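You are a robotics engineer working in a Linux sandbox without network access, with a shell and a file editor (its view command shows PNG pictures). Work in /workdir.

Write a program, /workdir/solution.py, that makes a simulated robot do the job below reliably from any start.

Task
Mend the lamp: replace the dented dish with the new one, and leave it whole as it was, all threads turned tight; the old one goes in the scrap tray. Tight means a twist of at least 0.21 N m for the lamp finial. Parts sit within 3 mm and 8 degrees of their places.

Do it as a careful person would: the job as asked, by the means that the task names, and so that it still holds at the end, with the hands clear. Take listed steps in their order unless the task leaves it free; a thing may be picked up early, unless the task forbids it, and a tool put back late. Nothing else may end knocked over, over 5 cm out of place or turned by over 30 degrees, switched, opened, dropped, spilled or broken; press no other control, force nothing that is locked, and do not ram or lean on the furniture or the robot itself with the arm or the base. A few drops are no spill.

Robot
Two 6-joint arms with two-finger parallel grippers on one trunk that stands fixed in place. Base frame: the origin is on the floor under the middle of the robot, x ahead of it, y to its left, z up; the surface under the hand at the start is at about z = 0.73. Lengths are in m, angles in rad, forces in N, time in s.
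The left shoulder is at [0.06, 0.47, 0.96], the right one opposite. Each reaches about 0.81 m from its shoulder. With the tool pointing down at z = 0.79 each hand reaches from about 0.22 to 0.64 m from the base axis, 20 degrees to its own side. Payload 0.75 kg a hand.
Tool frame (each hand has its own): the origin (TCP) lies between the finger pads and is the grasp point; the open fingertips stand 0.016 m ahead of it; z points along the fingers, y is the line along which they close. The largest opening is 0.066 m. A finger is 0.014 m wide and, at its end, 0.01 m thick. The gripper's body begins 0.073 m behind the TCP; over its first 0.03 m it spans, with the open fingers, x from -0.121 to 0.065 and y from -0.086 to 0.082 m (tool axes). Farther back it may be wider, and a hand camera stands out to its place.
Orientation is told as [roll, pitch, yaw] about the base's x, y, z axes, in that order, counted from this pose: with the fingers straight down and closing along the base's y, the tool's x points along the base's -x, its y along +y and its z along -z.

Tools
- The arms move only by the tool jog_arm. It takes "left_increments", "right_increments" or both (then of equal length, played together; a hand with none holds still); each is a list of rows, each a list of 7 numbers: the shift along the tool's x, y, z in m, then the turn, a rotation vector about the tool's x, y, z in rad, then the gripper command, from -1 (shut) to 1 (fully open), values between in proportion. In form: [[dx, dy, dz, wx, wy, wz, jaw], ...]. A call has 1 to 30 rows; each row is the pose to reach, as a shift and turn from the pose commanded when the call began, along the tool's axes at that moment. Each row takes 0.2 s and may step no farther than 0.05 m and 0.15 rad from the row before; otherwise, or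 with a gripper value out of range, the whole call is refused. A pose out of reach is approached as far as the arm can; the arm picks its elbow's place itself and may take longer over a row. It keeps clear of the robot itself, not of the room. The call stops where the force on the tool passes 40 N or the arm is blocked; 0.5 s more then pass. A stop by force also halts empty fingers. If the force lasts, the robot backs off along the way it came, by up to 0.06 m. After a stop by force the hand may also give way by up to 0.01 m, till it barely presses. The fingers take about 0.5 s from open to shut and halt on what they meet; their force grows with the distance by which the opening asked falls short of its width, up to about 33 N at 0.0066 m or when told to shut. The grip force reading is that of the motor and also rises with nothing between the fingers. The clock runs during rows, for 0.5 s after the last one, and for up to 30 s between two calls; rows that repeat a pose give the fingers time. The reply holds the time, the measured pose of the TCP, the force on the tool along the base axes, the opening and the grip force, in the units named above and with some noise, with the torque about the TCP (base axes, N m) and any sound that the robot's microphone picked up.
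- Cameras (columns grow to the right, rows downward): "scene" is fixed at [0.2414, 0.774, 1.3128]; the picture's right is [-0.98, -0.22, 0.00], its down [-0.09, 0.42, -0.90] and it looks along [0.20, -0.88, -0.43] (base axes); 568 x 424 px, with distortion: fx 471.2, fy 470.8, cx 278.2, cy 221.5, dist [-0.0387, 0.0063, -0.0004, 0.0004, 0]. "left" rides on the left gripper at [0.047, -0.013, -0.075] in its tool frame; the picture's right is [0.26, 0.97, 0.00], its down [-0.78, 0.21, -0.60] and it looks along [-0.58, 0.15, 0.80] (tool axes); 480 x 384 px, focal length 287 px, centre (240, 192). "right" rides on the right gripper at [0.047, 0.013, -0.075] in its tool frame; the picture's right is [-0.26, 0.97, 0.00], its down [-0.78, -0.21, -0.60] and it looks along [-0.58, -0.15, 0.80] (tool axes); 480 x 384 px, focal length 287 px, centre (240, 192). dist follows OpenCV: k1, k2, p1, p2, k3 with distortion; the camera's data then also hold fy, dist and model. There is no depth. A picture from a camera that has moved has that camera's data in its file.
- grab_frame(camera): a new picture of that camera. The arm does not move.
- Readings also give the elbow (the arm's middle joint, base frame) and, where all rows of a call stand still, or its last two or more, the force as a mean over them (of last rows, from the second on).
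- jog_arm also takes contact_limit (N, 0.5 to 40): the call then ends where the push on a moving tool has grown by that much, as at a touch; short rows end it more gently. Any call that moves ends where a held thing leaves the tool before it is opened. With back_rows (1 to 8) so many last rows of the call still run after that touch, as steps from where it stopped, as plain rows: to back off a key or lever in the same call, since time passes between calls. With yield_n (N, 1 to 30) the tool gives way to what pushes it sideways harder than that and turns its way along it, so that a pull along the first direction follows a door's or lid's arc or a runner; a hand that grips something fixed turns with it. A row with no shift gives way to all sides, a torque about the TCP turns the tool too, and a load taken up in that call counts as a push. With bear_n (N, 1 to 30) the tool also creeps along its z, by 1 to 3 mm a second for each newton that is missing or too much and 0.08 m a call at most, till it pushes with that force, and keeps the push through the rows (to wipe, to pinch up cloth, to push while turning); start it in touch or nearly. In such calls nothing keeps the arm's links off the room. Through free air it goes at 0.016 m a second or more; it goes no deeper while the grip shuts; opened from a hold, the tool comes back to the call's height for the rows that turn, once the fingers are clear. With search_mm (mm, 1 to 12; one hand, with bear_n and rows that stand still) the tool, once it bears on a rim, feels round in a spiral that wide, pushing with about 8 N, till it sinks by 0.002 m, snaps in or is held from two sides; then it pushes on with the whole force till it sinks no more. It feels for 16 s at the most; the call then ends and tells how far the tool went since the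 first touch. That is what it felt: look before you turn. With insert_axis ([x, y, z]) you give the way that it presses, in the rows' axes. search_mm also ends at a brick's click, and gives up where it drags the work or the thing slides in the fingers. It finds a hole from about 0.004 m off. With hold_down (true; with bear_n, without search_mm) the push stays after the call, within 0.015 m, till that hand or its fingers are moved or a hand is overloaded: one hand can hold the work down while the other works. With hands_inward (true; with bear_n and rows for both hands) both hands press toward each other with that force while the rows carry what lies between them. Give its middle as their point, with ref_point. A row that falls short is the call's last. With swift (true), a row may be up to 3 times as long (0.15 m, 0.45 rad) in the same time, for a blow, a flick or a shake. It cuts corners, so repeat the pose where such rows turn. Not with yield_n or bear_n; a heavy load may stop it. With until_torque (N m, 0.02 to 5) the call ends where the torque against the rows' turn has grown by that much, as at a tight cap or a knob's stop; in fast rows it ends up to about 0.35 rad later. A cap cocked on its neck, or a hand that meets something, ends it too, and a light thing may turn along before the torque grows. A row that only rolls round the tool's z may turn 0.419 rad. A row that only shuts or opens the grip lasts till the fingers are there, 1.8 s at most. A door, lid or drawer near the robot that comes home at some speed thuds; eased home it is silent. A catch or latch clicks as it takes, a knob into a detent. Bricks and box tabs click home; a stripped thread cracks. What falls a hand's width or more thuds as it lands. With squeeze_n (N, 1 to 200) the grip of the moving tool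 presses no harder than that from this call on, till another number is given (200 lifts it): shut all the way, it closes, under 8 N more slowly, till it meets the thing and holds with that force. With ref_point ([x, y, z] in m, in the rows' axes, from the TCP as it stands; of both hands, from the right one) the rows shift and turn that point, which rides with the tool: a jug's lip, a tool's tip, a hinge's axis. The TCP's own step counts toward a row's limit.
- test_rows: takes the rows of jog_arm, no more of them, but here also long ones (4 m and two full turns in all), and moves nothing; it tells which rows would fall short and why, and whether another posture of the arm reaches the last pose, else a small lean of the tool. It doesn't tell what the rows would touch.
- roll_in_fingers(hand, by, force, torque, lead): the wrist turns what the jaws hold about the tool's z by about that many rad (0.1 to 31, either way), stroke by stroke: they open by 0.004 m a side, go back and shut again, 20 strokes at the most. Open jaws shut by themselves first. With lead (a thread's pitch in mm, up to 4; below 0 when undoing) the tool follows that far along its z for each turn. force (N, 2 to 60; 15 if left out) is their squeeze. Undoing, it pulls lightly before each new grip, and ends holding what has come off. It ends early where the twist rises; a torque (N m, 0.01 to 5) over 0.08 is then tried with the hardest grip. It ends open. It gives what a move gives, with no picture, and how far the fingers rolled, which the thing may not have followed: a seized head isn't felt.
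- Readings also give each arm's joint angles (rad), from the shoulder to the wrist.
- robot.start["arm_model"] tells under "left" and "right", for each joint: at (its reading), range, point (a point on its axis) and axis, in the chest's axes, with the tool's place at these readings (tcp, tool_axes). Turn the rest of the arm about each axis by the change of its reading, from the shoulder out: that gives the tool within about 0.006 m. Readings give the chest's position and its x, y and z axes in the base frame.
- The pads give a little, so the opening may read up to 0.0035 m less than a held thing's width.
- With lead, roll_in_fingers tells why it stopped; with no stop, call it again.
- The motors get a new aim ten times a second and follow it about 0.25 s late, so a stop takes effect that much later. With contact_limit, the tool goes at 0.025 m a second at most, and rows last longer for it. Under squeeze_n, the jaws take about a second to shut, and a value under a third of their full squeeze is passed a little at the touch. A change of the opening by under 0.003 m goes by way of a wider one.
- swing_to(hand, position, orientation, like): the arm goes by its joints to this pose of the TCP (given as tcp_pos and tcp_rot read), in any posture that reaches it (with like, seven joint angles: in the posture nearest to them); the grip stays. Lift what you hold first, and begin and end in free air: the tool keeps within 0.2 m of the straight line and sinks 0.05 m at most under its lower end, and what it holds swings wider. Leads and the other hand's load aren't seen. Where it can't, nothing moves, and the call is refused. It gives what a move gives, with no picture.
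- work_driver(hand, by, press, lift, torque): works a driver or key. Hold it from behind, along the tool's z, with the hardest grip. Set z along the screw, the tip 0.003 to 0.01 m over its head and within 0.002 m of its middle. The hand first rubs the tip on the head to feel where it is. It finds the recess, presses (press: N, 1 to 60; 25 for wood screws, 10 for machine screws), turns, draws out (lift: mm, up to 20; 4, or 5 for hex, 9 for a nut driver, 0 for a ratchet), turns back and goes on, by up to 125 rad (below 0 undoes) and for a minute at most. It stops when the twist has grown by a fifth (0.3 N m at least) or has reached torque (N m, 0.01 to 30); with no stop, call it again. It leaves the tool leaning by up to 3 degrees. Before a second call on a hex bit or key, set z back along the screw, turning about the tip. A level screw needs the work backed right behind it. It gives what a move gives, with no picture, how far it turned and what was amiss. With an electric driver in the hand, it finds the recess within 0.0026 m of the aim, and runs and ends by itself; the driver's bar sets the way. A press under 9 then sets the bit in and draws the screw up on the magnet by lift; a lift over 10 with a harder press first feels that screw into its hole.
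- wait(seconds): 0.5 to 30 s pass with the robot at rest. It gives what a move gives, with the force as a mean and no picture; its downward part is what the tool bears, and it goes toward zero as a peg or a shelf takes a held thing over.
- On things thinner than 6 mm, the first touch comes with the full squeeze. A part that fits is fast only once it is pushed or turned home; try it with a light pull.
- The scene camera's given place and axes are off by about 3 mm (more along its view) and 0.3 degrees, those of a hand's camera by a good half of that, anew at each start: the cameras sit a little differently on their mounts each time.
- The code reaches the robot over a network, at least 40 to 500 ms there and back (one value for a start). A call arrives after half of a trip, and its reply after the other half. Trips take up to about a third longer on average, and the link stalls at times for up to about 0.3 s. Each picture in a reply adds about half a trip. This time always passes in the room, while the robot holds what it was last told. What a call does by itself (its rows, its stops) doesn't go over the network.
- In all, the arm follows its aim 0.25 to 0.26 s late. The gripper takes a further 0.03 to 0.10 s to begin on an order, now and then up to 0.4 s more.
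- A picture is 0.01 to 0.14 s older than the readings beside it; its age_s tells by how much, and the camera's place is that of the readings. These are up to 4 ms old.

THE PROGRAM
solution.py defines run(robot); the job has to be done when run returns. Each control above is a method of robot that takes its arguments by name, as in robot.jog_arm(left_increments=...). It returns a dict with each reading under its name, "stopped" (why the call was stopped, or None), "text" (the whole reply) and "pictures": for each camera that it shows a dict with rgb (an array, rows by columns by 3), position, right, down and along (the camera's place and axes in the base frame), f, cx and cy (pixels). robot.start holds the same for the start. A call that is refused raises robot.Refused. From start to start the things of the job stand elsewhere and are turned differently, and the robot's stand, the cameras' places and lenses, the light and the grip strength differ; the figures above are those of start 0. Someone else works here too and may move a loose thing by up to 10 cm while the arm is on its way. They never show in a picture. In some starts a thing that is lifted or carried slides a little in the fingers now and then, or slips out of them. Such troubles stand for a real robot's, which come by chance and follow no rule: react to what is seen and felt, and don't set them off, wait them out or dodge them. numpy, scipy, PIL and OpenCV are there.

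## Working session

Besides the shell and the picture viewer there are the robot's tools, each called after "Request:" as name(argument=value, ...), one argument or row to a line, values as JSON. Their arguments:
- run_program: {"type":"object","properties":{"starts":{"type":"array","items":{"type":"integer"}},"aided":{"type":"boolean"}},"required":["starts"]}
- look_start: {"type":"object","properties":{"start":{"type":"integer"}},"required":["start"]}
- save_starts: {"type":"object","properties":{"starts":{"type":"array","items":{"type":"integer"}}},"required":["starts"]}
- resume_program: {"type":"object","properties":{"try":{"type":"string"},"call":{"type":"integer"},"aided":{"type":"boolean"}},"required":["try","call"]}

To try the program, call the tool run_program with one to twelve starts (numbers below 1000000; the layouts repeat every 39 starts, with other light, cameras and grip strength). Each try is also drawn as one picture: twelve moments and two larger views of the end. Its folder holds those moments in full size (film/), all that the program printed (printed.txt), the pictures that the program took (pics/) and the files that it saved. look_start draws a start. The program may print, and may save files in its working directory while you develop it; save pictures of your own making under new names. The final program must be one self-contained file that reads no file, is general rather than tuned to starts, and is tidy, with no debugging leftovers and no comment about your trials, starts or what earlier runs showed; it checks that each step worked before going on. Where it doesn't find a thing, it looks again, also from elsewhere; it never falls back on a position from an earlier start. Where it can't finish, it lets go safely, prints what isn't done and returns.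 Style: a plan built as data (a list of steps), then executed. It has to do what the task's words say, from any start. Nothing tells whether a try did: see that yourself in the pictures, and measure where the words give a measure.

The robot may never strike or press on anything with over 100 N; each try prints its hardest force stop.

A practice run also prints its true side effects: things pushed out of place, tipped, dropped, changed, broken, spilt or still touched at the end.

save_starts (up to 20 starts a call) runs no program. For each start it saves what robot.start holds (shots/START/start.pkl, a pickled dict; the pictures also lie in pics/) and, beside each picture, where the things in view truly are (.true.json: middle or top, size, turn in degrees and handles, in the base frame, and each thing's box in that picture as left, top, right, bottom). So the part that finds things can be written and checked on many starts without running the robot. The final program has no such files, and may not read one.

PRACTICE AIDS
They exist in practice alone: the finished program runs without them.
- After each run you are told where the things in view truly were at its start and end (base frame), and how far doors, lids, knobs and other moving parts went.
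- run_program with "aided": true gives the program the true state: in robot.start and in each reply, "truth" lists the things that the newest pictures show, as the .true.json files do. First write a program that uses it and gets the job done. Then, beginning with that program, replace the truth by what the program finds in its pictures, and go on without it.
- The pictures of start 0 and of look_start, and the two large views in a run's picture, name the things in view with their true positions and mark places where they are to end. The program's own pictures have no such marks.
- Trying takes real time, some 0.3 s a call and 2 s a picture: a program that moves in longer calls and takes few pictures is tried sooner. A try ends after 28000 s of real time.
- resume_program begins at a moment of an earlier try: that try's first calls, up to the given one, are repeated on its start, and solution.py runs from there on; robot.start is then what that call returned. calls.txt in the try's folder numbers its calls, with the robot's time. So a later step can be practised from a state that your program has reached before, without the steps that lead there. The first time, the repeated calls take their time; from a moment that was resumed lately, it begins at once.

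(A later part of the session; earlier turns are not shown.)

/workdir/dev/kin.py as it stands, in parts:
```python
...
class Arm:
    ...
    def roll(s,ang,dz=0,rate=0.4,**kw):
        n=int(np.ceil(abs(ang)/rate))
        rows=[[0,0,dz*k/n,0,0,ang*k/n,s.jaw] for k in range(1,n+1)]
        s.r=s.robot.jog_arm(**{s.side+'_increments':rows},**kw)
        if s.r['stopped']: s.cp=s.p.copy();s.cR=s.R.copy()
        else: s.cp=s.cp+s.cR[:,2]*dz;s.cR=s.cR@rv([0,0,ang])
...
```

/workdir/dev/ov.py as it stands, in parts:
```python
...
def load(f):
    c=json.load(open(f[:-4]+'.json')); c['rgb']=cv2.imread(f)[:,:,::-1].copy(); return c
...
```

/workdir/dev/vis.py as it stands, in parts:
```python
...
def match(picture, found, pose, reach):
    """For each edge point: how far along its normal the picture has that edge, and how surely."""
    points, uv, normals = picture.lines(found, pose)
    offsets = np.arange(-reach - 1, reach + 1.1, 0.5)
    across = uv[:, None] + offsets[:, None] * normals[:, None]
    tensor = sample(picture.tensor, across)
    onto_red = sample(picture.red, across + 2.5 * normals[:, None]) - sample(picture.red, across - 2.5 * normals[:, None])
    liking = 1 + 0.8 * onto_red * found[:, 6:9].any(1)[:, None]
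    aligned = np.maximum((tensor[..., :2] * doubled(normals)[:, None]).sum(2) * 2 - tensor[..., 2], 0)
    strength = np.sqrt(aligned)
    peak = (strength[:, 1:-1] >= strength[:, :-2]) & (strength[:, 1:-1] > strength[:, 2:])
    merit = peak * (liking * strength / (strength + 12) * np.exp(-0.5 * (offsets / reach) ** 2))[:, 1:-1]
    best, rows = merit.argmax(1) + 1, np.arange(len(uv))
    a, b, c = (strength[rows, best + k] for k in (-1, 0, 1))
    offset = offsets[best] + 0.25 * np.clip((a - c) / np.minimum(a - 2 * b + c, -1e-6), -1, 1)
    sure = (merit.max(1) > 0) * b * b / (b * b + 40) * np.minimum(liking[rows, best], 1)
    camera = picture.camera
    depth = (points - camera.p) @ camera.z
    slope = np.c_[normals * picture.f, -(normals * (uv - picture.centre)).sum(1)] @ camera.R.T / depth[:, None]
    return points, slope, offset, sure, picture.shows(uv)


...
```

View /workdir/dev/s.png

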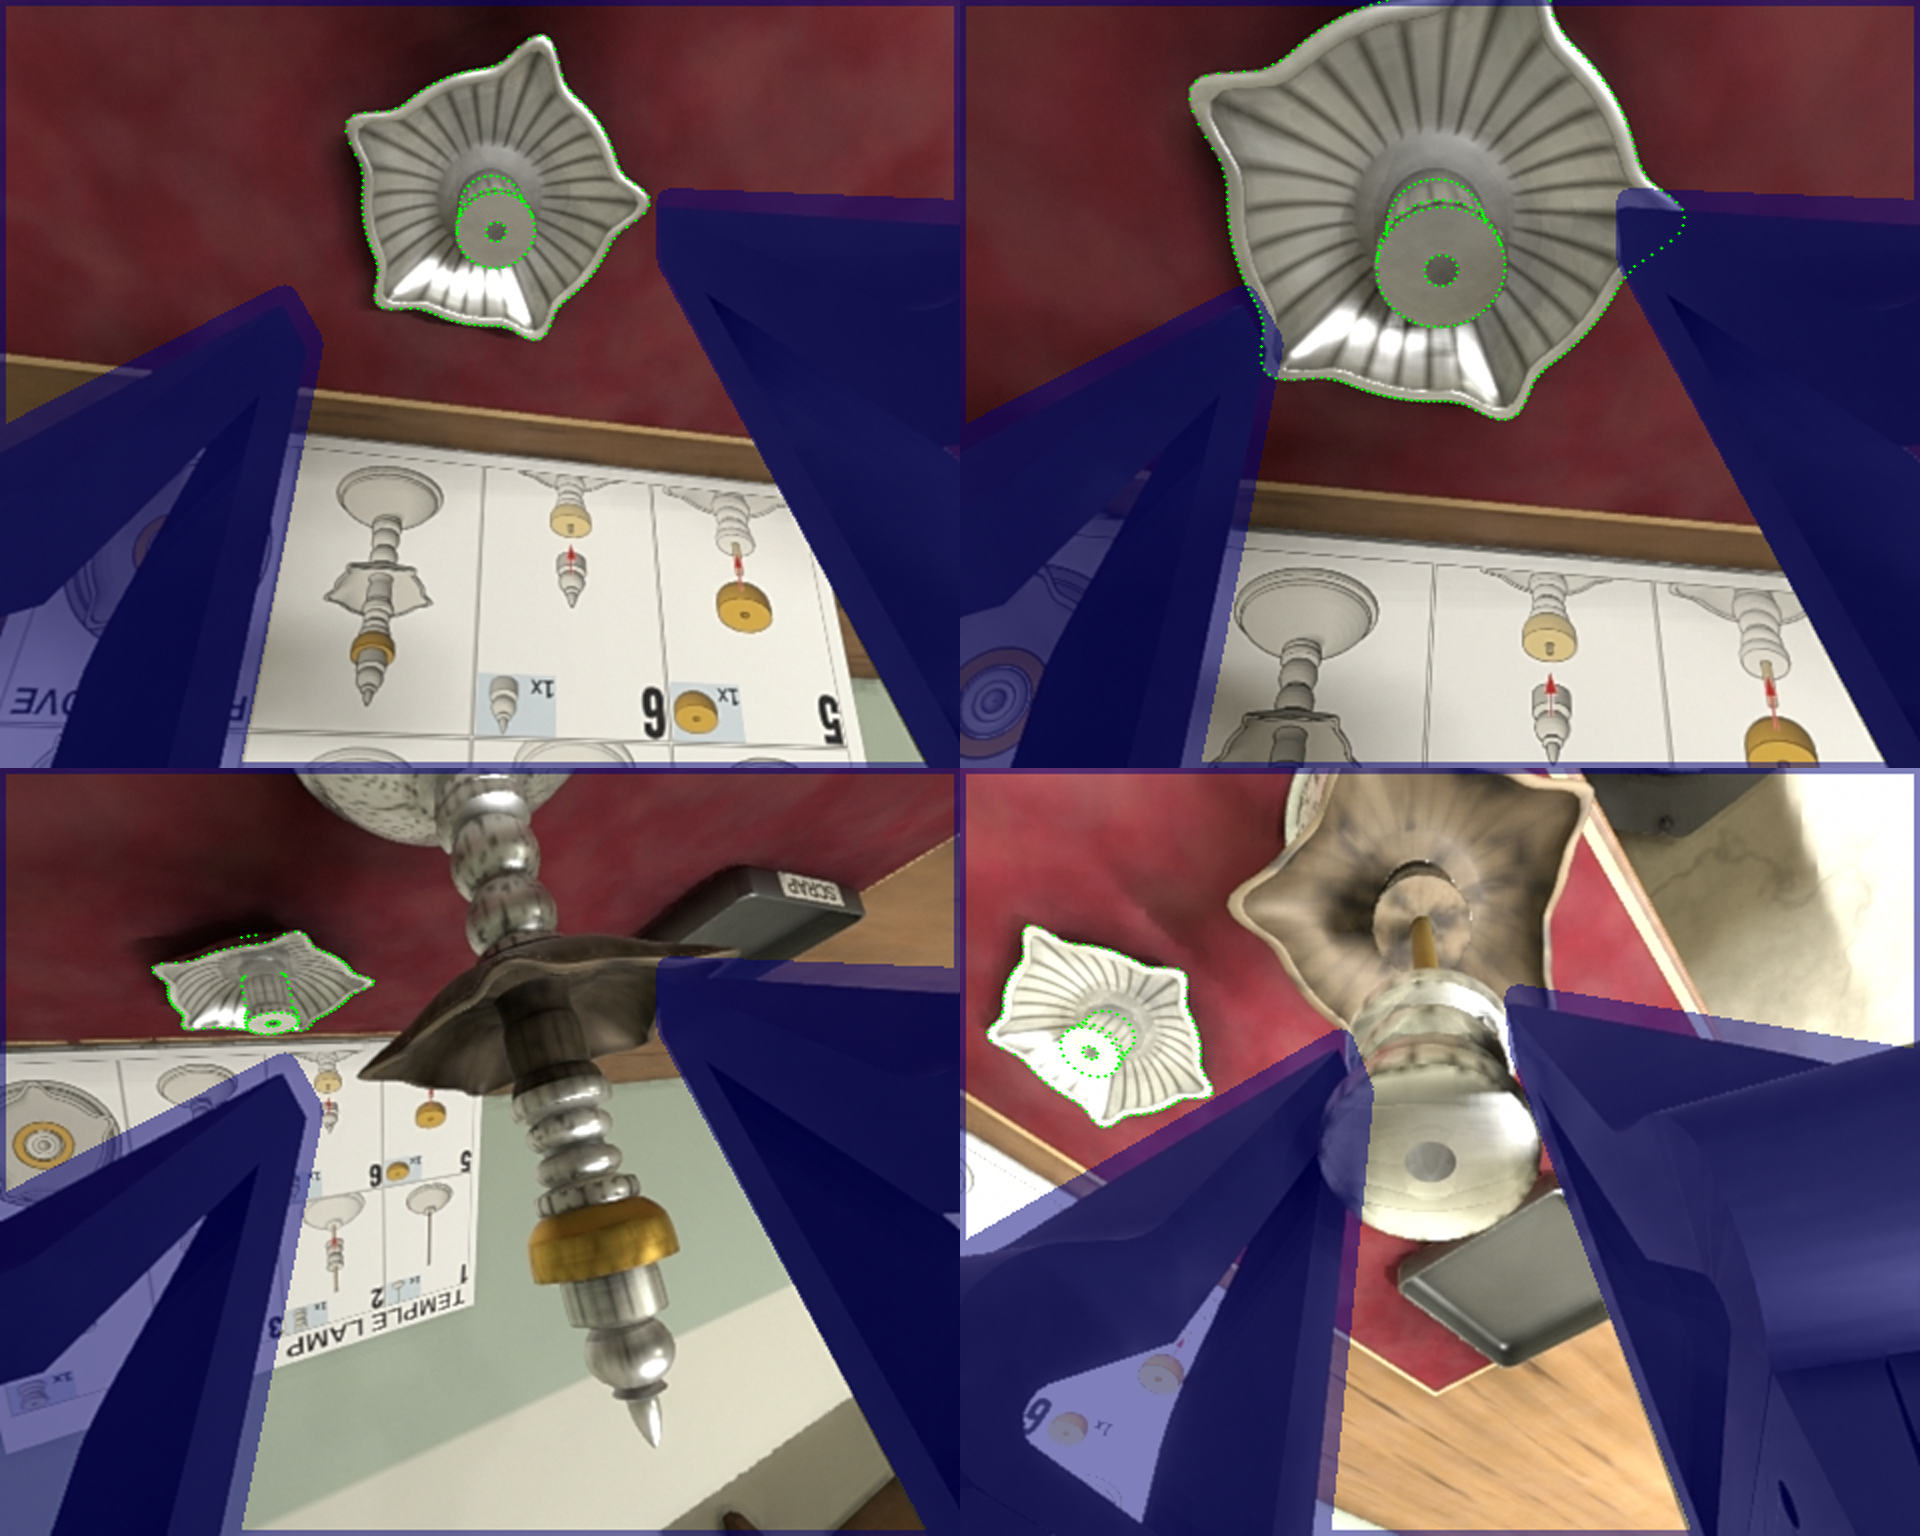

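```bash
mkdir -p /workdir/dev/src; cd /workdir/dev/src; cat > a_geom.py <<'E'
"""Mend the temple lamp: swap its dented dish for the new one and tighten the finial again.

The hand cameras find each thing by fitting its outline to the picture. The same fit shows how
far the hand leans from what the motors read, so every grip is aimed relative to the thing itself.
Lengths are in m and angles in rad, except in the shape tables (mm, degrees).
"""
from collections import namedtuple

import cv2
import numpy as np
from scipy.spatial.transform import Rotation

MM = 0.001
UP = np.array([0.0, 0.0, 1.0])
TURN = 2 * np.pi


class Trouble(Exception):
    """A step did not work."""


class Dropped(Trouble):
    """The part is no longer in the fingers."""


# ---------------------------------------------------------------- geometry

def rot(vector):
    return Rotation.from_rotvec(vector).as_matrix()


def rotvec(matrix):
    return Rotation.from_matrix(matrix).as_rotvec()


def norm(v):
    return np.linalg.norm(v, axis=-1)


def unit(v):
    return v / np.maximum(norm(v), 1e-12)[..., None]


def bearing(v):
    return np.arctan2(v[..., 1], v[..., 0])


def wrap(angle, period=TURN):
    return (angle + period / 2) % period - period / 2


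def turn_onto(a, b):
    """The shortest rotation that takes direction a to direction b."""
    axis = np.cross(a, b)
    return rot(unit(axis) * np.arctan2(norm(axis), a @ b))


class Pose:
    """A place p and axes R (columns). Called on points, it maps them to the outer frame."""

    def __init__(self, p=(0, 0, 0), R=np.eye(3)):
        self.p, self.R = np.array(p, float), np.array(R, float)

    def __call__(self, points):
        return np.asarray(points) @ self.R.T + self.p

    def __matmul__(self, other):
        return Pose(self(other.p), self.R @ other.R)

    def __add__(self, shift):
        return Pose(self.p + shift, self.R)

    @property
    def inv(self):
        return Pose(-self.R.T @ self.p, self.R.T)

    @property
    def z(self):
        return self.R[:, 2]

    @property
    def yaw(self):
        return bearing((turn_onto(self.z, UP) @ self.R)[:, 0])

    def turned(self, R, about):
        return Pose(about + R @ (self.p - about), R @ self.R)

    def toward(self, other, share):
        return Pose(self.p + share * (other.p - self.p), rot(share * rotvec(other.R @ self.R.T)) @ self.R)


def upright(p, yaw=0.0):
    return Pose(p, rot(yaw * UP))


E
cat > b_shapes.py <<'E'
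# ---------------------------------------------------------------- shapes of the things
# edges(eye, step) gives points on the lines that an eye sees, their directions, and the outward
# normal where a line is part of the silhouette. hides(points, rays) tells which points lie behind
# the shape, from samples along their lines of sight. cloud holds points on its surface.

class Lathe:
    """A turned body, from its outline (radius, height), bottom first."""

    def __init__(self, outline, bore=0.0):
        self.outline = np.reshape(outline, (-1, 2)) * MM
        self.bore = bore * MM
        (_, bottom), (_, top) = self.outline[[0, -1]]
        heights = np.r_[self.outline[:, 1], np.arange(bottom, top, 0.012)]
        radii = np.interp(heights, *self.outline.T[::-1])
        self.cloud = np.array([[r * np.cos(a), r * np.sin(a), z]
                               for r, z in zip(radii, heights) for a in np.arange(16) * TURN / 16])

    def edges(self, eye, step):
        line = np.vstack([[self.bore, self.outline[0, 1]], self.outline, [self.bore, self.outline[-1, 1]]])
        sides = np.diff(line, axis=0)
        normals = unit(sides[:, ::-1] * [1, -1])
        away = norm(eye[:2]) + 1e-9
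        rows = [np.zeros((0, 9))]
        for start, side, n in zip(line, sides, normals):
            lever = n[0] * start[0] - n[1] * (eye[2] - start[1])
            if abs(lever) < abs(n[0]) * away:
                count = max(1, round(norm(side) / step))
                grazing = np.arccos(lever / (n[0] * away))
                rows += [[*(start + side * (k + 0.5) / count), angle, *unit(side), 0, *n, 1]
                         for k in range(count) for angle in (-grazing, grazing)]
        corners = list(zip(line[1:-1], normals[:-1], normals[1:]))
        if self.bore:
            inward = np.array([-1, 0])
            corners += [(line[0], inward, normals[0]), (line[-1], normals[-1], inward)]
        for (r, z), below, above in corners:
            if below[0] * above[1] > below[1] * above[0]:
                angles = np.linspace(-np.pi, np.pi, max(8, int(TURN * r / step)), endpoint=False)
                one, two = (n[0] * (away * np.cos(angles) - r) + n[1] * (eye[2] - z) > 0 for n in (below, above))
                ring = np.tile([r, z, 0, 0, 0, 1, *unit(below + above), 0], (len(angles), 1))
                ring[:, 2], ring[:, 8] = angles, (one != two) & (r > self.bore)
                rows.append(ring[(one != two) | (one & two & (below @ above < 0.6))])
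        r, z, angle, along_r, along_z, around, normal_r, normal_z, outer = np.vstack(rows).T[..., None]
        out = np.hstack([np.cos(angle + bearing(eye)), np.sin(angle + bearing(eye)), 0 * angle])
        return (out * r + UP * z, out * along_r + UP * along_z + np.cross(UP, out) * around,
                (out * normal_r + UP * normal_z) * outer)

    def hides(self, points, rays):
        radius = np.interp(rays[..., 2], *self.outline.T[::-1], left=0, right=0)
        return (np.hypot(rays[..., 0], rays[..., 1]) < radius - 0.4 * MM).any(1)


class Bowl:
    """The five-spouted bowl of a dish, from its rim (angle from a spout, radius) and its height."""

    def __init__(self, rim, height):
        self.table = np.reshape(rim, (-1, 2)) * [np.pi / 180, MM]
        self.height = height * MM
        self.cloud = self.rim(np.arange(30) * TURN / 30)

    def rim(self, angle):
        r = np.interp(np.abs(wrap(angle, SPOUTS)), *self.table.T)
        return np.stack([r * np.cos(angle), r * np.sin(angle), 0 * r + self.height], -1)

    def edges(self, eye, step):
        angle = np.linspace(0, TURN, int(0.3 / step), endpoint=False)
        along = unit(self.rim(angle + 0.02) - self.rim(angle - 0.02))
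        return self.rim(angle), along, np.cross(along, UP)

    def hides(self, points, rays):
        def depth(q):
            share = norm(q[..., :2]) / np.interp(np.abs(wrap(bearing(q), SPOUTS)), *self.table.T)
            floor = self.height * np.maximum((share - 0.45) / 0.55, 0.16)
            return np.minimum(q[..., 2] - floor, self.height - q[..., 2])

        held_in = (depth(points) > -MM) & (points[:, 2] > 7 * MM) & (rays[:, -1, 2] > points[:, 2] + 0.04)
        return (depth(rays) > 0.3 * MM).any(1) & ~held_in


class Tray:
    """A square tray, from its half widths at the bottom and the rim, and its height."""

    def __init__(self, bottom, rim, height):
        self.rings = ((bottom * MM, 0.0), (rim * MM, height * MM))
        self.cloud = self.edges(UP, 0.015)[0]

    def edges(self, eye, step):
        rows = []
        for out in np.array([[1, 0, 0], [0, 1, 0], [-1, 0, 0], [0, -1, 0]]):
            along, facing = np.cross(UP, out), eye @ out > self.rings[1][0] + 0.1 * eye[2]
            for half, z in self.rings[0 if facing else 1:]:
                rows += [(out * half + along * s + UP * z, along, out * (not (facing and z)))
                         for s in np.arange(0.012 - half, half - 0.012, step)]
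        return np.transpose(rows, (1, 0, 2))

    def hides(self, points, rays):
        return np.zeros(len(points), bool)


class Fingers:
    """The straight edges of the two open fingers, in the tool frame."""

    OUTLINE = np.array([[25, 27.8, -55], [9, 0.5, 15.5], [-0.4, -0.2, 14], [-27.3, 7.5, -55]]) * MM
    hides = Tray.hides

    @classmethod
    def corners(cls, width):
        return [(cls.OUTLINE + [0, width / 2, 0]) * [1, side, 1] for side in (-1, 1)]

    def edges(self, eye, step):
        rows = [(a + (b - a) * share, unit(b - a), np.zeros(3))
                for finger in self.corners(OPEN) for a, b in zip(finger, finger[1:])
                for share in np.linspace(0, 1, int(norm(b - a) / step) + 3)[1:-1]]
        return np.transpose(rows, (1, 0, 2))


OPEN = 0.066          # largest opening of the fingers
SPOUTS = TURN / 5     # angle between two spouts of a dish
BOARD = 0.745         # rough height of the work board
ROD_TIP = 0.203       # above the bottom of the foot
PITCH = 0.001         # of the finial's thread

DISH = [Lathe([21, 0, 21, 3.5, 11, 3.6, 11, 14, 12, 15, 12, 34, 13.5, 35.5, 13.5, 40], 3.5),
        Bowl([0, 59.1, 2.5, 58.6, 5, 56.5, 8, 53.5, 12, 49.8, 18, 48, 36, 47.9], 21.6)]
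SHAPES = {
    'foot': [Lathe([58, 0, 58, 5, 56, 7.5, 52, 9, 50, 13, 44, 20, 35, 26, 22, 31, 15, 34, 12, 37, 15, 40, 15, 44]),
             Lathe([3, 44, 3, ROD_TIP / MM])],
    'long stem': [Lathe([14, 0, 15.3, 1.5, 15.3, 5, 13.5, 6.5, 9.5, 8, 12.8, 12, 14.2, 16, 14.2, 20.5, 12.8, 24.5,
                         9.5, 29, 12.8, 33.5, 14.2, 37.5, 14.2, 42, 12.8, 46, 9.5, 50, 13.5, 51.5, 15.3, 53,
                         15.3, 56.5, 14, 58], 3.5)],
    'dented dish': DISH,
    'new dish': DISH,
    'short stem': [Lathe([14, 0, 15.2, 1.5, 15.2, 5, 13.5, 6.5, 9.5, 8, 12.3, 10, 13.3, 13, 12.3, 16, 9.5, 18,
                          12.3, 20, 13.3, 23, 12.3, 26, 9.5, 28, 13.5, 29.5, 15.2, 31, 15.2, 34.5, 14, 36], 3.5)],
    'collar': [Lathe([15, 0, 18, 2, 20.2, 4.5, 21.5, 8.5, 21.5, 18], 3.5)],
    'finial': [Lathe([14.5, 0, 14.5, 14.3, 7.5, 16.5, 10.8, 19.5, 12.4, 23, 12.4, 27, 10.5, 31, 5.5, 34, 7.6, 36.3,
                      3.5, 38.3, 4.4, 41.3, 3.3, 47, 0.5, 52])],
    'tray': [Tray(73, 75, 24)],
}

# seat: height of the part's bottom in the lamp. The pads, 'ahead' of the TCP, take it at the
# height 'grip', where it is 'width' wide; they come to it with the given opening.
Part = namedtuple('Part', 'seat height grip ahead width opening')
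PARTS = {
    'foot': Part(0.0, 0.044, 0, 0, 0, 0),
    'long stem': Part(0.044, 0.058, 0, 0, 0, 0),
    'dented dish': Part(0.102, 0.040, 0.037, 0.0, 0.0265, 0.052),
    'new dish': Part(0.102, 0.040, 0.037, 0.0, 0.0265, 0.052),
    'short stem': Part(0.142, 0.036, 0.032, -0.006, 0.0296, OPEN),
    'collar': Part(0.178, 0.018, 0.014, 0.007, 0.0425, OPEN),
    'finial': Part(0.196, 0.052, 0.010, 0.010, 0.0283, OPEN),
}


def cloud_of(model):
    points = np.vstack([shape.cloud + level * UP for shape, level in model])
    return points[np.unique(np.round(points / 0.012), axis=0, return_index=True)[1]]


E
cat > c_vision.py <<'E'
# ---------------------------------------------------------------- finding a shape in a picture
# A model is a list of (shape, height of its bottom).

Fit = namedtuple('Fit', 'pose score count')


def sample(image, uv, mode=cv2.INTER_LINEAR):
    grid = np.clip(uv, -9, 9999).astype(np.float32).reshape(len(uv), -1, 2)
    return cv2.remap(image, grid, None, mode).reshape(uv.shape[:-1] + image.shape[2:])


def doubled(normals):
    """Directions as (cos, sin) of twice their angle, so that opposite ones are alike."""
    return np.stack([normals[:, 0] ** 2 - normals[:, 1] ** 2, 2 * normals[:, 0] * normals[:, 1]], 1)


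def uncertainty(pose, pivot, shift, lean=0.002, spin=0.002, aim=0.0):
    """Covariance of a pose's (shift, turn): its own, and that of the camera's aim about the pivot."""
    own = np.diag(np.r_[np.broadcast_to(shift, 3), lean, lean, spin] ** 2)
    lever = np.r_[np.cross(np.eye(3), pose.p - pivot).T, np.eye(3)]
    return own + lever @ lever.T * aim ** 2


class Picture:
    """A hand camera's picture, as maps of its edges and of the board's red."""

    def __init__(self, shot, tool, mount):
        self.rgb, self.tool, self.camera = shot['rgb'], tool, tool @ mount
        self.f, self.centre = shot['f'], np.array([shot['cx'], shot['cy']]) - 0.5
        smooth = cv2.GaussianBlur(self.rgb.astype(np.float32), (0, 0), 0.8)
        gx, gy = (cv2.Sobel(smooth, -1, *order) / 8 for order in ((1, 0), (0, 1)))
        xx, yy, xy = (gx * gx).sum(2), (gy * gy).sum(2), (gx * gy).sum(2)
        self.tensor = np.dstack([xx - yy, 2 * xy, xx + yy])
        self.field = self.tensor[..., :2] / (self.tensor[..., 2:] + 60)
        self.red = np.clip((np.log(smooth + 8) @ np.float32([1, -2, 1]) - 0.15) / 0.35, 0, 1)
        self.free = np.zeros(xx.shape, np.uint8)
        self.free[3:-3, 3:-3] = 1

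    def project(self, points):
        local = (points - self.camera.p) @ self.camera.R
        return local[..., :2] / np.maximum(local[..., 2:], 0.005) * self.f + self.centre

    def shows(self, uv):
        return sample(self.free, uv, cv2.INTER_NEAREST) > 0

    def cover(self, uv):
        """Leaves the region around these picture points out of all later fits."""
        hull = cv2.convexHull(np.round(uv).astype(np.int32))
        cv2.fillPoly(self.free, [hull], 0)
        cv2.polylines(self.free, [hull], True, 0, 7)

    def cover_fingers(self, width):
        for corners in Fingers.corners(width):
            a, b, c, d = self.project(self.tool(corners))
            self.cover(np.array([b + 900 * unit(a - b), b, c, c + 900 * unit(d - c)]))

    def outline(self, model, pose, spacing=3.0):
        """The model's visible edges in its own frame: rows of point, direction, normal, shape number."""
        eye = pose.inv(self.camera.p)
        rows = []
        for number, (shape, level) in enumerate(model):
            step = spacing * norm(eye - (level + 0.02) * UP) / self.f
            points, along, outward = shape.edges(eye - level * UP, step)
            rows.append(np.c_[points + level * UP, along, outward, np.full(len(points), number)])
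        edges = np.vstack(rows)
        rays = edges[:, None, :3] + unit(eye - edges[:, None, :3]) * np.linspace(0.04, 0.42, 45)[:, None] ** 2
        for shape, level in model:
            seen = ~shape.hides(edges[:, :3] - level * UP, rays - level * UP)
            edges, rays = edges[seen], rays[seen]
        return edges

    def lines(self, edges, pose):
        """The edge points in space, in the picture, and their outward normals in the picture."""
        points = pose(edges[:, :3])
        uv = self.project(points)
        along, outward = (self.project(points + 1e-4 * edges[:, k:k + 3] @ pose.R.T) - uv for k in (3, 6))
        normals = unit(along)[:, ::-1] * [1, -1]
        return points, uv, normals * np.where((outward * normals).sum(1) < 0, -1, 1)[:, None]

    def match(self, edges, pose, reach):
        """For each edge point: how far along its normal the picture has that edge, and how surely."""
        points, uv, normals = self.lines(edges, pose)
        offsets = np.arange(-reach - 1, reach + 1.1, 0.5)
        across = uv[:, None] + offsets[:, None] * normals[:, None]
        tensor = sample(self.tensor, across)
        strength = np.sqrt(np.maximum(2 * (tensor[..., :2] * doubled(normals)[:, None]).sum(2) - tensor[..., 2], 0))
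        outside, inside = (sample(self.red, across + side * normals[:, None]) for side in (2.5, -2.5))
        liking = 1 + 0.8 * (outside - inside) * edges[:, 6:9].any(1)[:, None]
        merit = (liking * strength / (strength + 12) * np.exp(-0.5 * (offsets / reach) ** 2))[:, 1:-1]
        merit *= (strength[:, 1:-1] >= strength[:, :-2]) & (strength[:, 1:-1] > strength[:, 2:])
        each, best = np.arange(len(uv)), merit.argmax(1) + 1
        before, peak, after = (strength[each, best + k] for k in (-1, 0, 1))
        offset = offsets[best] + np.clip((before - after) / np.minimum(before - 2 * peak + after, -1e-6), -1, 1) / 4
        sure = (merit.max(1) > 0) * peak ** 2 / (peak ** 2 + 40) * np.minimum(liking[each, best], 1)
        slope = np.c_[normals * self.f, -(normals * (uv - self.centre)).sum(1)] @ self.camera.R.T
        slope /= np.maximum((points - self.camera.p) @ self.camera.z, 0.005)[:, None]
        return np.c_[slope, np.cross(points - pose.p, slope)], offset, sure, self.shows(uv)

    def refine(self, model, pose, prior, spread, rounds=((8, 6), (4, 3, 2), (2, 2))):
        """Robust Gauss-Newton fit of the pose; spread is its covariance around the prior."""
        stiffness = np.linalg.inv(spread)
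        for reaches in rounds:
            edges = self.outline(model, pose)
            if len(edges) < 8:
                return Fit(pose, 0.0, 0)
            for reach in reaches:
                jacobian, offset, sure, shown = self.match(edges, pose, reach)
                drift = np.r_[pose.p - prior.p, rotvec(pose.R @ prior.R.T)]
                step = np.zeros(6)
                for _ in range(4):
                    weight = 0.25 * shown * sure / ((reach / 3) ** 2 + (offset - jacobian @ step) ** 2)
                    step = np.linalg.solve(jacobian.T * weight @ jacobian + stiffness,
                                           jacobian.T @ (weight * offset) - stiffness @ drift)
                pose = Pose(pose.p + step[:3], rot(step[3:]) @ pose.R)
        good = shown * sure * np.exp(-0.5 * ((offset - jacobian @ step) / 0.9) ** 2)
        return Fit(pose, good.sum() / max(shown.sum(), 1), int(shown.sum()))

    def search(self, model, priors, spread, tries=4000, keep=4):
        """Tries many poses around the priors on blurred edge maps, then refines the best few."""
        fields = [cv2.GaussianBlur(self.field * self.free[..., None], (0, 0), blur) for blur in (5, 3.5, 2.5)]
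        random, root = np.random.default_rng(0), np.linalg.cholesky(spread)
        hopefuls = []
        for prior in priors:
            edges = self.outline(model, prior, 6.0)
            if len(edges) < 8:
                continue
            edges = edges[::len(edges) // 160 + 1]
            points, _, normals = self.lines(edges, prior)
            best = np.zeros((1, 6))
            for field, count, width in zip(fields, (tries, tries // 3, tries // 4), (1, 0.25, 0.1)):
                steps = best[np.arange(count) % len(best)] + width * random.normal(size=(count, 6)) @ root.T
                steps = np.r_[best, steps]
                uv = self.project((points - prior.p) @ rot(-steps[:, 3:]) + prior.p + steps[:, None, :3])
                score = (sample(field, uv) * doubled(normals)).sum(2).mean(1)
                order = np.argsort(-score)[:40]
                best = steps[order]
            tried = []
            for k in order:
                if all(norm(uv[k] - uv[other]).mean() > 6 for other in tried):
                    tried.append(k)
                    hopefuls.append((score[k], Pose(prior.p + steps[k, :3], rot(steps[k, 3:]) @ prior.R), prior))
        hopefuls.sort(key=lambda h: -h[0])
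        fits = [self.refine(model, pose, prior, spread) for _, pose, prior in hopefuls[:keep]]
        return max(fits, key=lambda fit: (fit.score - 0.25) * fit.count, default=Fit(priors[0], 0.0, 0))


E
cat > d_arm.py <<'E'
# ---------------------------------------------------------------- moving an arm
# Joints: heading, rise of the upper arm, bend of the elbow, forearm roll, wrist pitch, hand roll.

LOWEST = np.array([-2.2, 0.19, 0.1, -2.2, 0.28, -2.95])
HIGHEST = np.array([2.2, 2.6, 2.6, 2.2, 2.12, 2.95])
PLAY = np.array([2, 14, 6, 5, 5, 4]) / 1000     # a joint trails its aim by this much
SAG = np.array([0, 12, 0, 0, 0, 0]) / 1000      # and hangs below it by this much
FINGERS_DOWN = np.diag([-1.0, 1.0, -1.0])


def euler(axes, angles):
    return Rotation.from_euler(axes, angles).as_matrix()


class Arm:
    """One arm. Its poses are those of the true hand, as far as its camera has shown them."""

    def __init__(self, robot, side):
        self.robot, self.side, self.reply = robot, side, robot.start
        model = robot.start['arm_model'][side]
        shoulder, elbow, wrist = np.array(model['point'])[[1, 3, 5]]
        self.shoulder = shoulder + robot.start['chest position']
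        self.upper, self.fore, self.hand = norm(elbow - shoulder), norm(wrist - elbow), norm(model['tcp'] - wrist)
        self.true_turn = np.eye(3)      # from the hand's axes as read to its true axes
        self.lag = np.zeros(6)
        self.jaw = 1.0
        self.load = self.load_pose = None
        shot = robot.start['pictures'][side]
        axes = Rotation.from_matrix(np.transpose([shot['right'], shot['down'], shot['along']])).as_matrix()
        self.mount = self.tool.inv @ Pose(shot['position'], axes)

    def read(self, name):
        return np.array(self.reply[f'{self.side}_{name}'])

    @property
    def tool(self):
        return Pose(self.read('tcp_pos'), self.true_turn @ euler('xyz', self.read('tcp_rot')) @ FINGERS_DOWN)

    @property
    def q(self):
        return self.solve(self.tool)[0]

    def heading_to(self, point):
        return bearing(point - self.shoulder)

    def solve(self, pose):
        """The joints for a pose, and how far the arm could still stretch there."""
        R = self.true_turn.T @ pose.R
        wrist = pose.p - self.hand * R[:, 2] - self.shoulder
        a, b, c = self.upper, self.fore, norm(wrist)
        bend = np.arccos(np.clip((c * c - a * a - b * b) / (2 * a * b), -1, 1))
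        rise = np.arctan2(wrist[2], norm(wrist[:2])) + np.arctan2(b * np.sin(bend), a + b * np.cos(bend))
        M = euler('ZY', [bearing(wrist), np.pi / 2 - rise + bend]).T @ R
        q = [bearing(wrist), rise, bend, bearing(M[:, 2]), np.arccos(np.clip(M[2, 2], -1, 1)), bearing(M[2] * [-1, 1, 0])]
        return np.array(q), a + b - c

    def reaches(self, pose, spare=0.005):
        q, stretch = self.solve(pose)
        return stretch >= spare and (q > LOWEST).all() and (q < HIGHEST).all()

    def links(self, q):
        """Elbow, wrist, TCP and hand axes (as read) for rows of joints."""
        heading, rise, bend = np.atleast_2d(q).T[:3]
        upper = euler('ZY', np.c_[heading, np.pi / 2 - rise])
        fore = euler('ZY', np.c_[heading, np.pi / 2 - rise + bend])
        R = fore @ euler('ZYZ', np.atleast_2d(q)[:, 3:])
        elbow = self.shoulder + self.upper * upper[..., 2]
        wrist = elbow + self.fore * fore[..., 2]
        return elbow, wrist, wrist + self.hand * R[..., 2], R

    def within_reach(self, pose):
        """The pose, with the fingers tipped outward as far as it takes to reach it."""
        sideways = rot(self.heading_to(pose.p) * UP)[:, 1]
        for tip in np.arange(0, 1.0, 0.03):
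            tipped = pose.turned(rot(-tip * sideways), pose.p)
            if self.solve(tipped)[1] >= 0.008:
                break
        return tipped

    def boxes(self):
        """Boxes in the tool frame (lowest and highest corner) that hold the hand and its load."""
        half = self.read('width') / 2
        boxes = [[[-0.014, -half - 0.016, -0.02], [0.014, half + 0.016, 0.016]],
                 [[-0.03, -half - 0.03, -0.073], [0.03, half + 0.03, -0.02]],
                 [[-0.121, -0.088, -0.14], [0.067, 0.088, -0.073]],
                 [[-0.05, -0.05, -0.24], [0.05, 0.05, -0.14]]]
        return np.array(boxes)

    def body(self):
        """Points on this arm, for the other one to keep away from."""
        elbow, wrist, _, _ = self.links(self.q)
        corners = [np.where([k & 1, k & 2, k & 4], high, low) for low, high in self.boxes() for k in range(8)]
        return np.vstack([np.linspace(self.shoulder, elbow[0], 7), np.linspace(elbow[0], wrist[0], 7), self.tool(corners)])

    def gaps(self, q, obstacles):
        """For rows of joints, the least distance to the obstacles (rows of point and radius)."""
        elbow, wrist, tcp, R = self.links(q)
        R = self.true_turn @ R
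        points, radius = obstacles[:, :3], obstacles[:, 3]
        local = (points - tcp[:, None]) @ R
        gaps = [norm(np.maximum(np.maximum(low - local, local - high), 0)) for low, high in self.boxes()]
        axis, offset = unit(wrist - elbow)[:, None], points - elbow[:, None]
        gaps.append(norm(offset - axis * np.clip((offset * axis).sum(2), 0, self.fore)[..., None]) - 0.04)
        if self.load:
            local = self.load_pose.inv(local)
            girth = max(norm(shape.cloud[:, :2]).max() for shape in SHAPES[self.load])
            half = PARTS[self.load].height / 2
            gaps.append(np.hypot(np.maximum(norm(local[..., :2]) - girth, 0),
                                 np.maximum(np.abs(local[..., 2] - half) - half, 0)))
        body = np.array([[x, y, -0.073] for x in (-0.121, 0.067) for y in (-0.088, 0.088)])
        lowest = (tcp[:, 2:] + R[:, 2] @ body.T).min(1)
        return np.minimum((np.min(gaps, 0) - radius).min(1), lowest - BOARD)

    def jog(self, rows, **options):
        rows = [[*map(float, row), self.jaw] for row in rows]
        self.reply = self.robot.jog_arm(**{self.side + '_increments': rows}, **options)
        stopped = self.reply['stopped']
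        if stopped and 'left the tool' in stopped:
            raise Dropped(f'the {self.load} slipped out of the fingers')
        return stopped

    def follow(self, path, pace=1.0, **options):
        """Goes through rows of joints, aiming beyond each by the joints' play. Returns why it stopped."""
        fine = [self.q]
        for q in path:
            _, _, tcp, R = self.links(np.linspace(fine[-1], q, 9))
            shift = norm(np.diff(tcp, axis=0)).max() / 0.03
            turn = norm(rotvec(R[1:] @ R[:-1].transpose(0, 2, 1))).max() / 0.095
            fine += list(np.linspace(fine[-1], q, int(8 * max(shift, turn) / pace) + 2)[1:])
        for first in range(1, len(fine), 30):
            last = self.q
            aims = [last + self.lag + SAG]
            for q in fine[first:first + 30]:
                self.lag = np.where(np.abs(q - last) > 0.0008, np.sign(q - last) * PLAY, self.lag)
                aims.append(q + self.lag + SAG)
                last = q
            _, _, tcp, R = self.links(aims)
            stopped = self.jog(np.c_[(tcp[1:] - tcp[0]) @ R[0], rotvec(R[0].T @ R[1:])], **options)
            if stopped and not options:
                raise Trouble(f'the {self.side} arm was stopped: {stopped}')
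            if stopped:
                return stopped
        return None

    def move(self, goal, pace=0.6):
        """Moves the TCP on a straight line."""
        start = self.tool
        count = int(norm(goal.p - start.p) / (0.025 * pace)) + 1
        path = [self.solve(self.within_reach(start.toward(goal, (k + 1) / count)))[0] for k in range(count)]
        if np.abs(np.diff([self.q, *path], axis=0)).max() > 2:
            raise Trouble(f'the {self.side} wrist cannot turn that way')
        self.follow(path, pace)

    def settle(self, goal, within=0.0008):
        """Moves there, and again until the hand has really arrived."""
        for _ in range(4):
            if norm(goal.p - self.tool.p) < within and norm(rotvec(goal.R @ self.tool.R.T)) < 0.012:
                break
            self.move(goal)

    def travel(self, goal, obstacles):
        """Goes to a pose by the shortest way that keeps clear of the obstacles."""
        ends = self.q, self.solve(goal)[0]
        if not self.reaches(goal, 0.002):
            raise Trouble(f'the {self.side} hand cannot reach {goal.p.round(3)}')

        def raised(pose, height, pull):
            inward = -rot(self.heading_to(pose.p) * UP)[:, 0]
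            via = self.within_reach(pose + max(height - pose.p[2], 0) * UP + pull * inward)
            return np.clip(self.solve(via)[0], LOWEST, HIGHEST)

        def cost(route):
            legs = list(zip(route, route[1:]))
            path = np.vstack([np.linspace(a, b, int(np.abs(b - a)[:5].max() / 0.03 + abs(b - a)[5] / 0.15) + 2)
                              for a, b in legs])
            gaps = self.gaps(path, obstacles)
            _, _, tcp, _ = self.links(path)
            steps = norm(np.diff(tcp, axis=0)) + 0.03 * np.abs(np.diff(path[:, 5]))
            blocked = gaps.min() < min(0.012, gaps[0] - 0.003, gaps[-1] - 0.003)
            return 100 * blocked + steps @ (1 + (np.maximum(0.05 - gaps[1:], 0) / 0.01) ** 2), gaps.min()

        least, gap = cost(ends)
        route = ends
        if gap < 0.04:
            for height in (0.0, 0.9, 0.97, 1.04, 1.1):
                for pull in (0.0, 0.08, 0.18):
                    one, two = raised(self.tool, height, pull), raised(goal, height, pull)
                    for vias in ([one], [two], [one, two]):
                        price = cost([ends[0], *vias, ends[1]])[0]
                        if price < least:
                            least, route = price, [ends[0], *vias, ends[1]]
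        if least >= 100:
            raise Trouble(f'the {self.side} hand has no free way to {goal.p.round(3)}')
        self.follow(route[1:])

    def choose(self, poses, obstacles):
        """Of these poses the one with most room and least strain, as (cost, pose); None if none will do."""
        poses = [pose for pose in poses if self.reaches(pose, 0.01)]
        if not poses:
            return None
        q = np.array([self.solve(pose)[0] for pose in poses])
        gaps = self.gaps(q, obstacles)
        costs = 60 * np.maximum(0.045 - gaps, 0) + 0.3 * np.abs(q[:, 3]) + 0.08 * np.abs(q[:, 5])
        costs += 2 * np.maximum(0.5 - q[:, 4], 0) + 100 * (gaps < 0.012) + 2 * (np.abs(q[:, 5]) > 2.7)
        return (costs.min(), poses[costs.argmin()]) if costs.min() < 100 else None

    def open(self, width=OPEN):
        self.jaw = 2 * width / OPEN - 1
        self.jog([np.zeros(6)])

    def shut(self, force):
        self.jaw = -1.0
        self.jog([np.zeros(6)], squeeze_n=force)
        return float(self.read('width'))

    def press_down(self, force, rows=3, **options):
        """Lowers the hand until it bears on something with this force."""
        down = -(self.true_turn.T @ self.tool.R)[2]
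        return self.jog(np.zeros((rows, 6)), bear_n=force, insert_axis=down.tolist(), **options)

    def twist(self, readings=1):
        """The torque with which the hand turns about its own z."""
        total = 0.0
        for k in range(readings):
            if k:
                self.reply = self.robot.wait(seconds=0.5)
            total -= self.read('wrist_torque') @ self.tool.z
        return total / readings

    def picture(self, fingers_covered=True):
        picture = Picture(self.robot.grab_frame(camera=self.side)['pictures'][self.side], self.tool, self.mount)
        if fingers_covered:
            picture.cover_fingers(self.read('width'))
        return picture


E
cat > /workdir/dev/build.sh <<'E'
#!/bin/bash
cd /workdir/dev; cat src/*.py > sol.py
E
chmod +x /workdir/dev/build.sh; /workdir/dev/build.sh; cd /workdir; grep -h -i "left the\|Call stop\|stop " runs/00[6-9]*/printed.txt runs/01*/printed.txt | grep -v "stop None" | cut -c1-330 | sort | uniq | head -8
```

```text
 r t 54.9 p [0.4016, -0.1256, 0.96] err [-2.5  2.3  4. ] [1.000e-01 1.400e+00 1.758e+02] F [0.3, -1.3, 0.6] T [0.12, 0.04, 0.0] w 0.0283 22.2 stop the arm has no room for the strokes
above r t 259.1 p [0.4194, -0.0942, 1.0055] err [0. 0. 0.] [0. 0. 0.] F [-8.9, -8.0, -3.0] T [0.09, -0.07, -0.01] w 0.0107 0.0 stop stopped in row 3 (right hand): the force on the tool passed its limit at 53 N (the readings are from after the stop); the commanded pose is now the measured one
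above r t 291.3 p [0.3938, -0.394, 0.919] err [0. 0. 0.] [0. 0. 0.] F [-2.4, -0.4, 4.1] T [0.27, -0.12, -0.03] w 0.0417 13.3 stop stopped in row 5 (right hand): the force on the tool passed its limit at 44 N (the readings are from after the stop); the commanded pose is now the measured one
down r t 266.2 p [0.4071, -0.1422, 0.9327] err [0. 0. 0.] [0. 0. 0.] F [-3.2, -2.5, -0.9] T [0.1, -0.02, -0.04] w 0.0 25.7 stop stopped in row 29 (right hand): the force on the tool passed its limit at 40 N (the readings are from after the stop); the commanded pose is now the measured one
down r t 294.2 p [0.4109, -0.3952, 0.9188] err [0. 0. 0.] [0. 0. 0.] F [-0.6, -1.7, 1.6] T [0.4, -0.24, -0.03] w 0.0416 13.5 stop stopped in row 8 (right hand): the force on the tool passed its limit at 40 N (the readings are from after the stop); the commanded pose is now the measured one
pull r t 213.2 p [0.3952, -0.1242, 0.9637] err [0. 0. 0.] [0. 0. 0.] F [5.0, 5.5, 5.6] T [-0.35, 0.09, -0.01] w 0.0282 15.6 stop stopped in row 3 (right hand): the force on the tool changed by as much as was asked; the commanded pose now lies on the row's line, as far along as the tool got
pull r t 228.2 p [0.3966, -0.1237, 0.9651] err [0. 0. 0.] [0. 0. 0.] F [2.5, 1.9, -0.1] T [-0.19, 0.22, -0.07] w 0.0282 16.9 stop stopped in row 3 (right hand): the force on the tool changed by as much as was asked; the commanded pose now lies on the row's line, as far along as the tool got
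pull r t 242.6 p [0.3965, -0.1239, 0.9653] err [0. 0. 0.] [0. 0. 0.] F [1.5, 2.1, 1.6] T [-0.31, 0.12, -0.04] w 0.0286 12.0 stop stopped in row 3 (right hand): the force on the tool changed by as much as was asked; the commanded pose now lies on the row's line, as far along as the tool got
```

```bash
cd /workdir; grep -h -i -o ".\{80\}held thing.\{160\}" runs/0*/printed.txt runs/0*/calls.txt | head -3;  grep -h -i "held thing" runs/0*/printed.txt | cut -c100-500| head -3; grep -h -i -E "sank|sink|search|first touch|felt" runs/0*/printed.txt | cut -c1-600 | sort | uniq | head -8; head -5 runs/013_start0/calls.txt; python - <<'E'
import pickle,numpy as np
P=[[pickle.load(open(f'shots/{s}/start.pkl','rb'))[h+'_tcp_pos'] for h in('left','right')] for s in range(39)]
print(np.min(P,0),np.max(P,0))
E
```

```text
, -0.01] w 0.0114 10.4 stop stopped in row 4 (right hand): the held thing left the tool; the commanded pose is now the measured one
['the right tool went since the first touch: [-0.001, -0.0077, -0.0541]']
['the right tool went since the first touch: [0.0014, 0.0009, -0.0024]']
search r t 309.0 p [0.3976, -0.1227, 0.9641] err [  1.3   0.9 -29.6] [-1.3  0.5  0.6] F [-5.4, -5.0, 3.0] T [0.1, -0.12, 0.01] w 0.0283 12.4 stop None
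search r t 399.5 p [0.391, -0.1239, 0.9216] err [  1.4   0.8 -63. ] [ 1.2 -1.4  0.2] F [-2.4, -0.6, 1.8] T [-0.2, 0.12, 0.03] w 0.0263 12.3 stop None
search r t 426.2 p [0.3885, -0.1262, 0.9301] err [  1.   -9.4 -73.1] [-2.3  1.5  0.5] F [-1.8, 0.2, 3.2] T [-0.06, 0.09, -0.03] w 0.0265 16.1 stop None
1 2.4 s jog_arm
2 3.9 s jog_arm
3 5.0 s jog_arm
4 6.0 s jog_arm
5 6.4 s grab_frame
[[ 0.2667  0.0113  1.0354]
 [ 0.2625 -0.3762  1.0669]] [[ 0.3969  0.47    1.1674]
 [ 0.4235 -0.0345  1.1874]]
```

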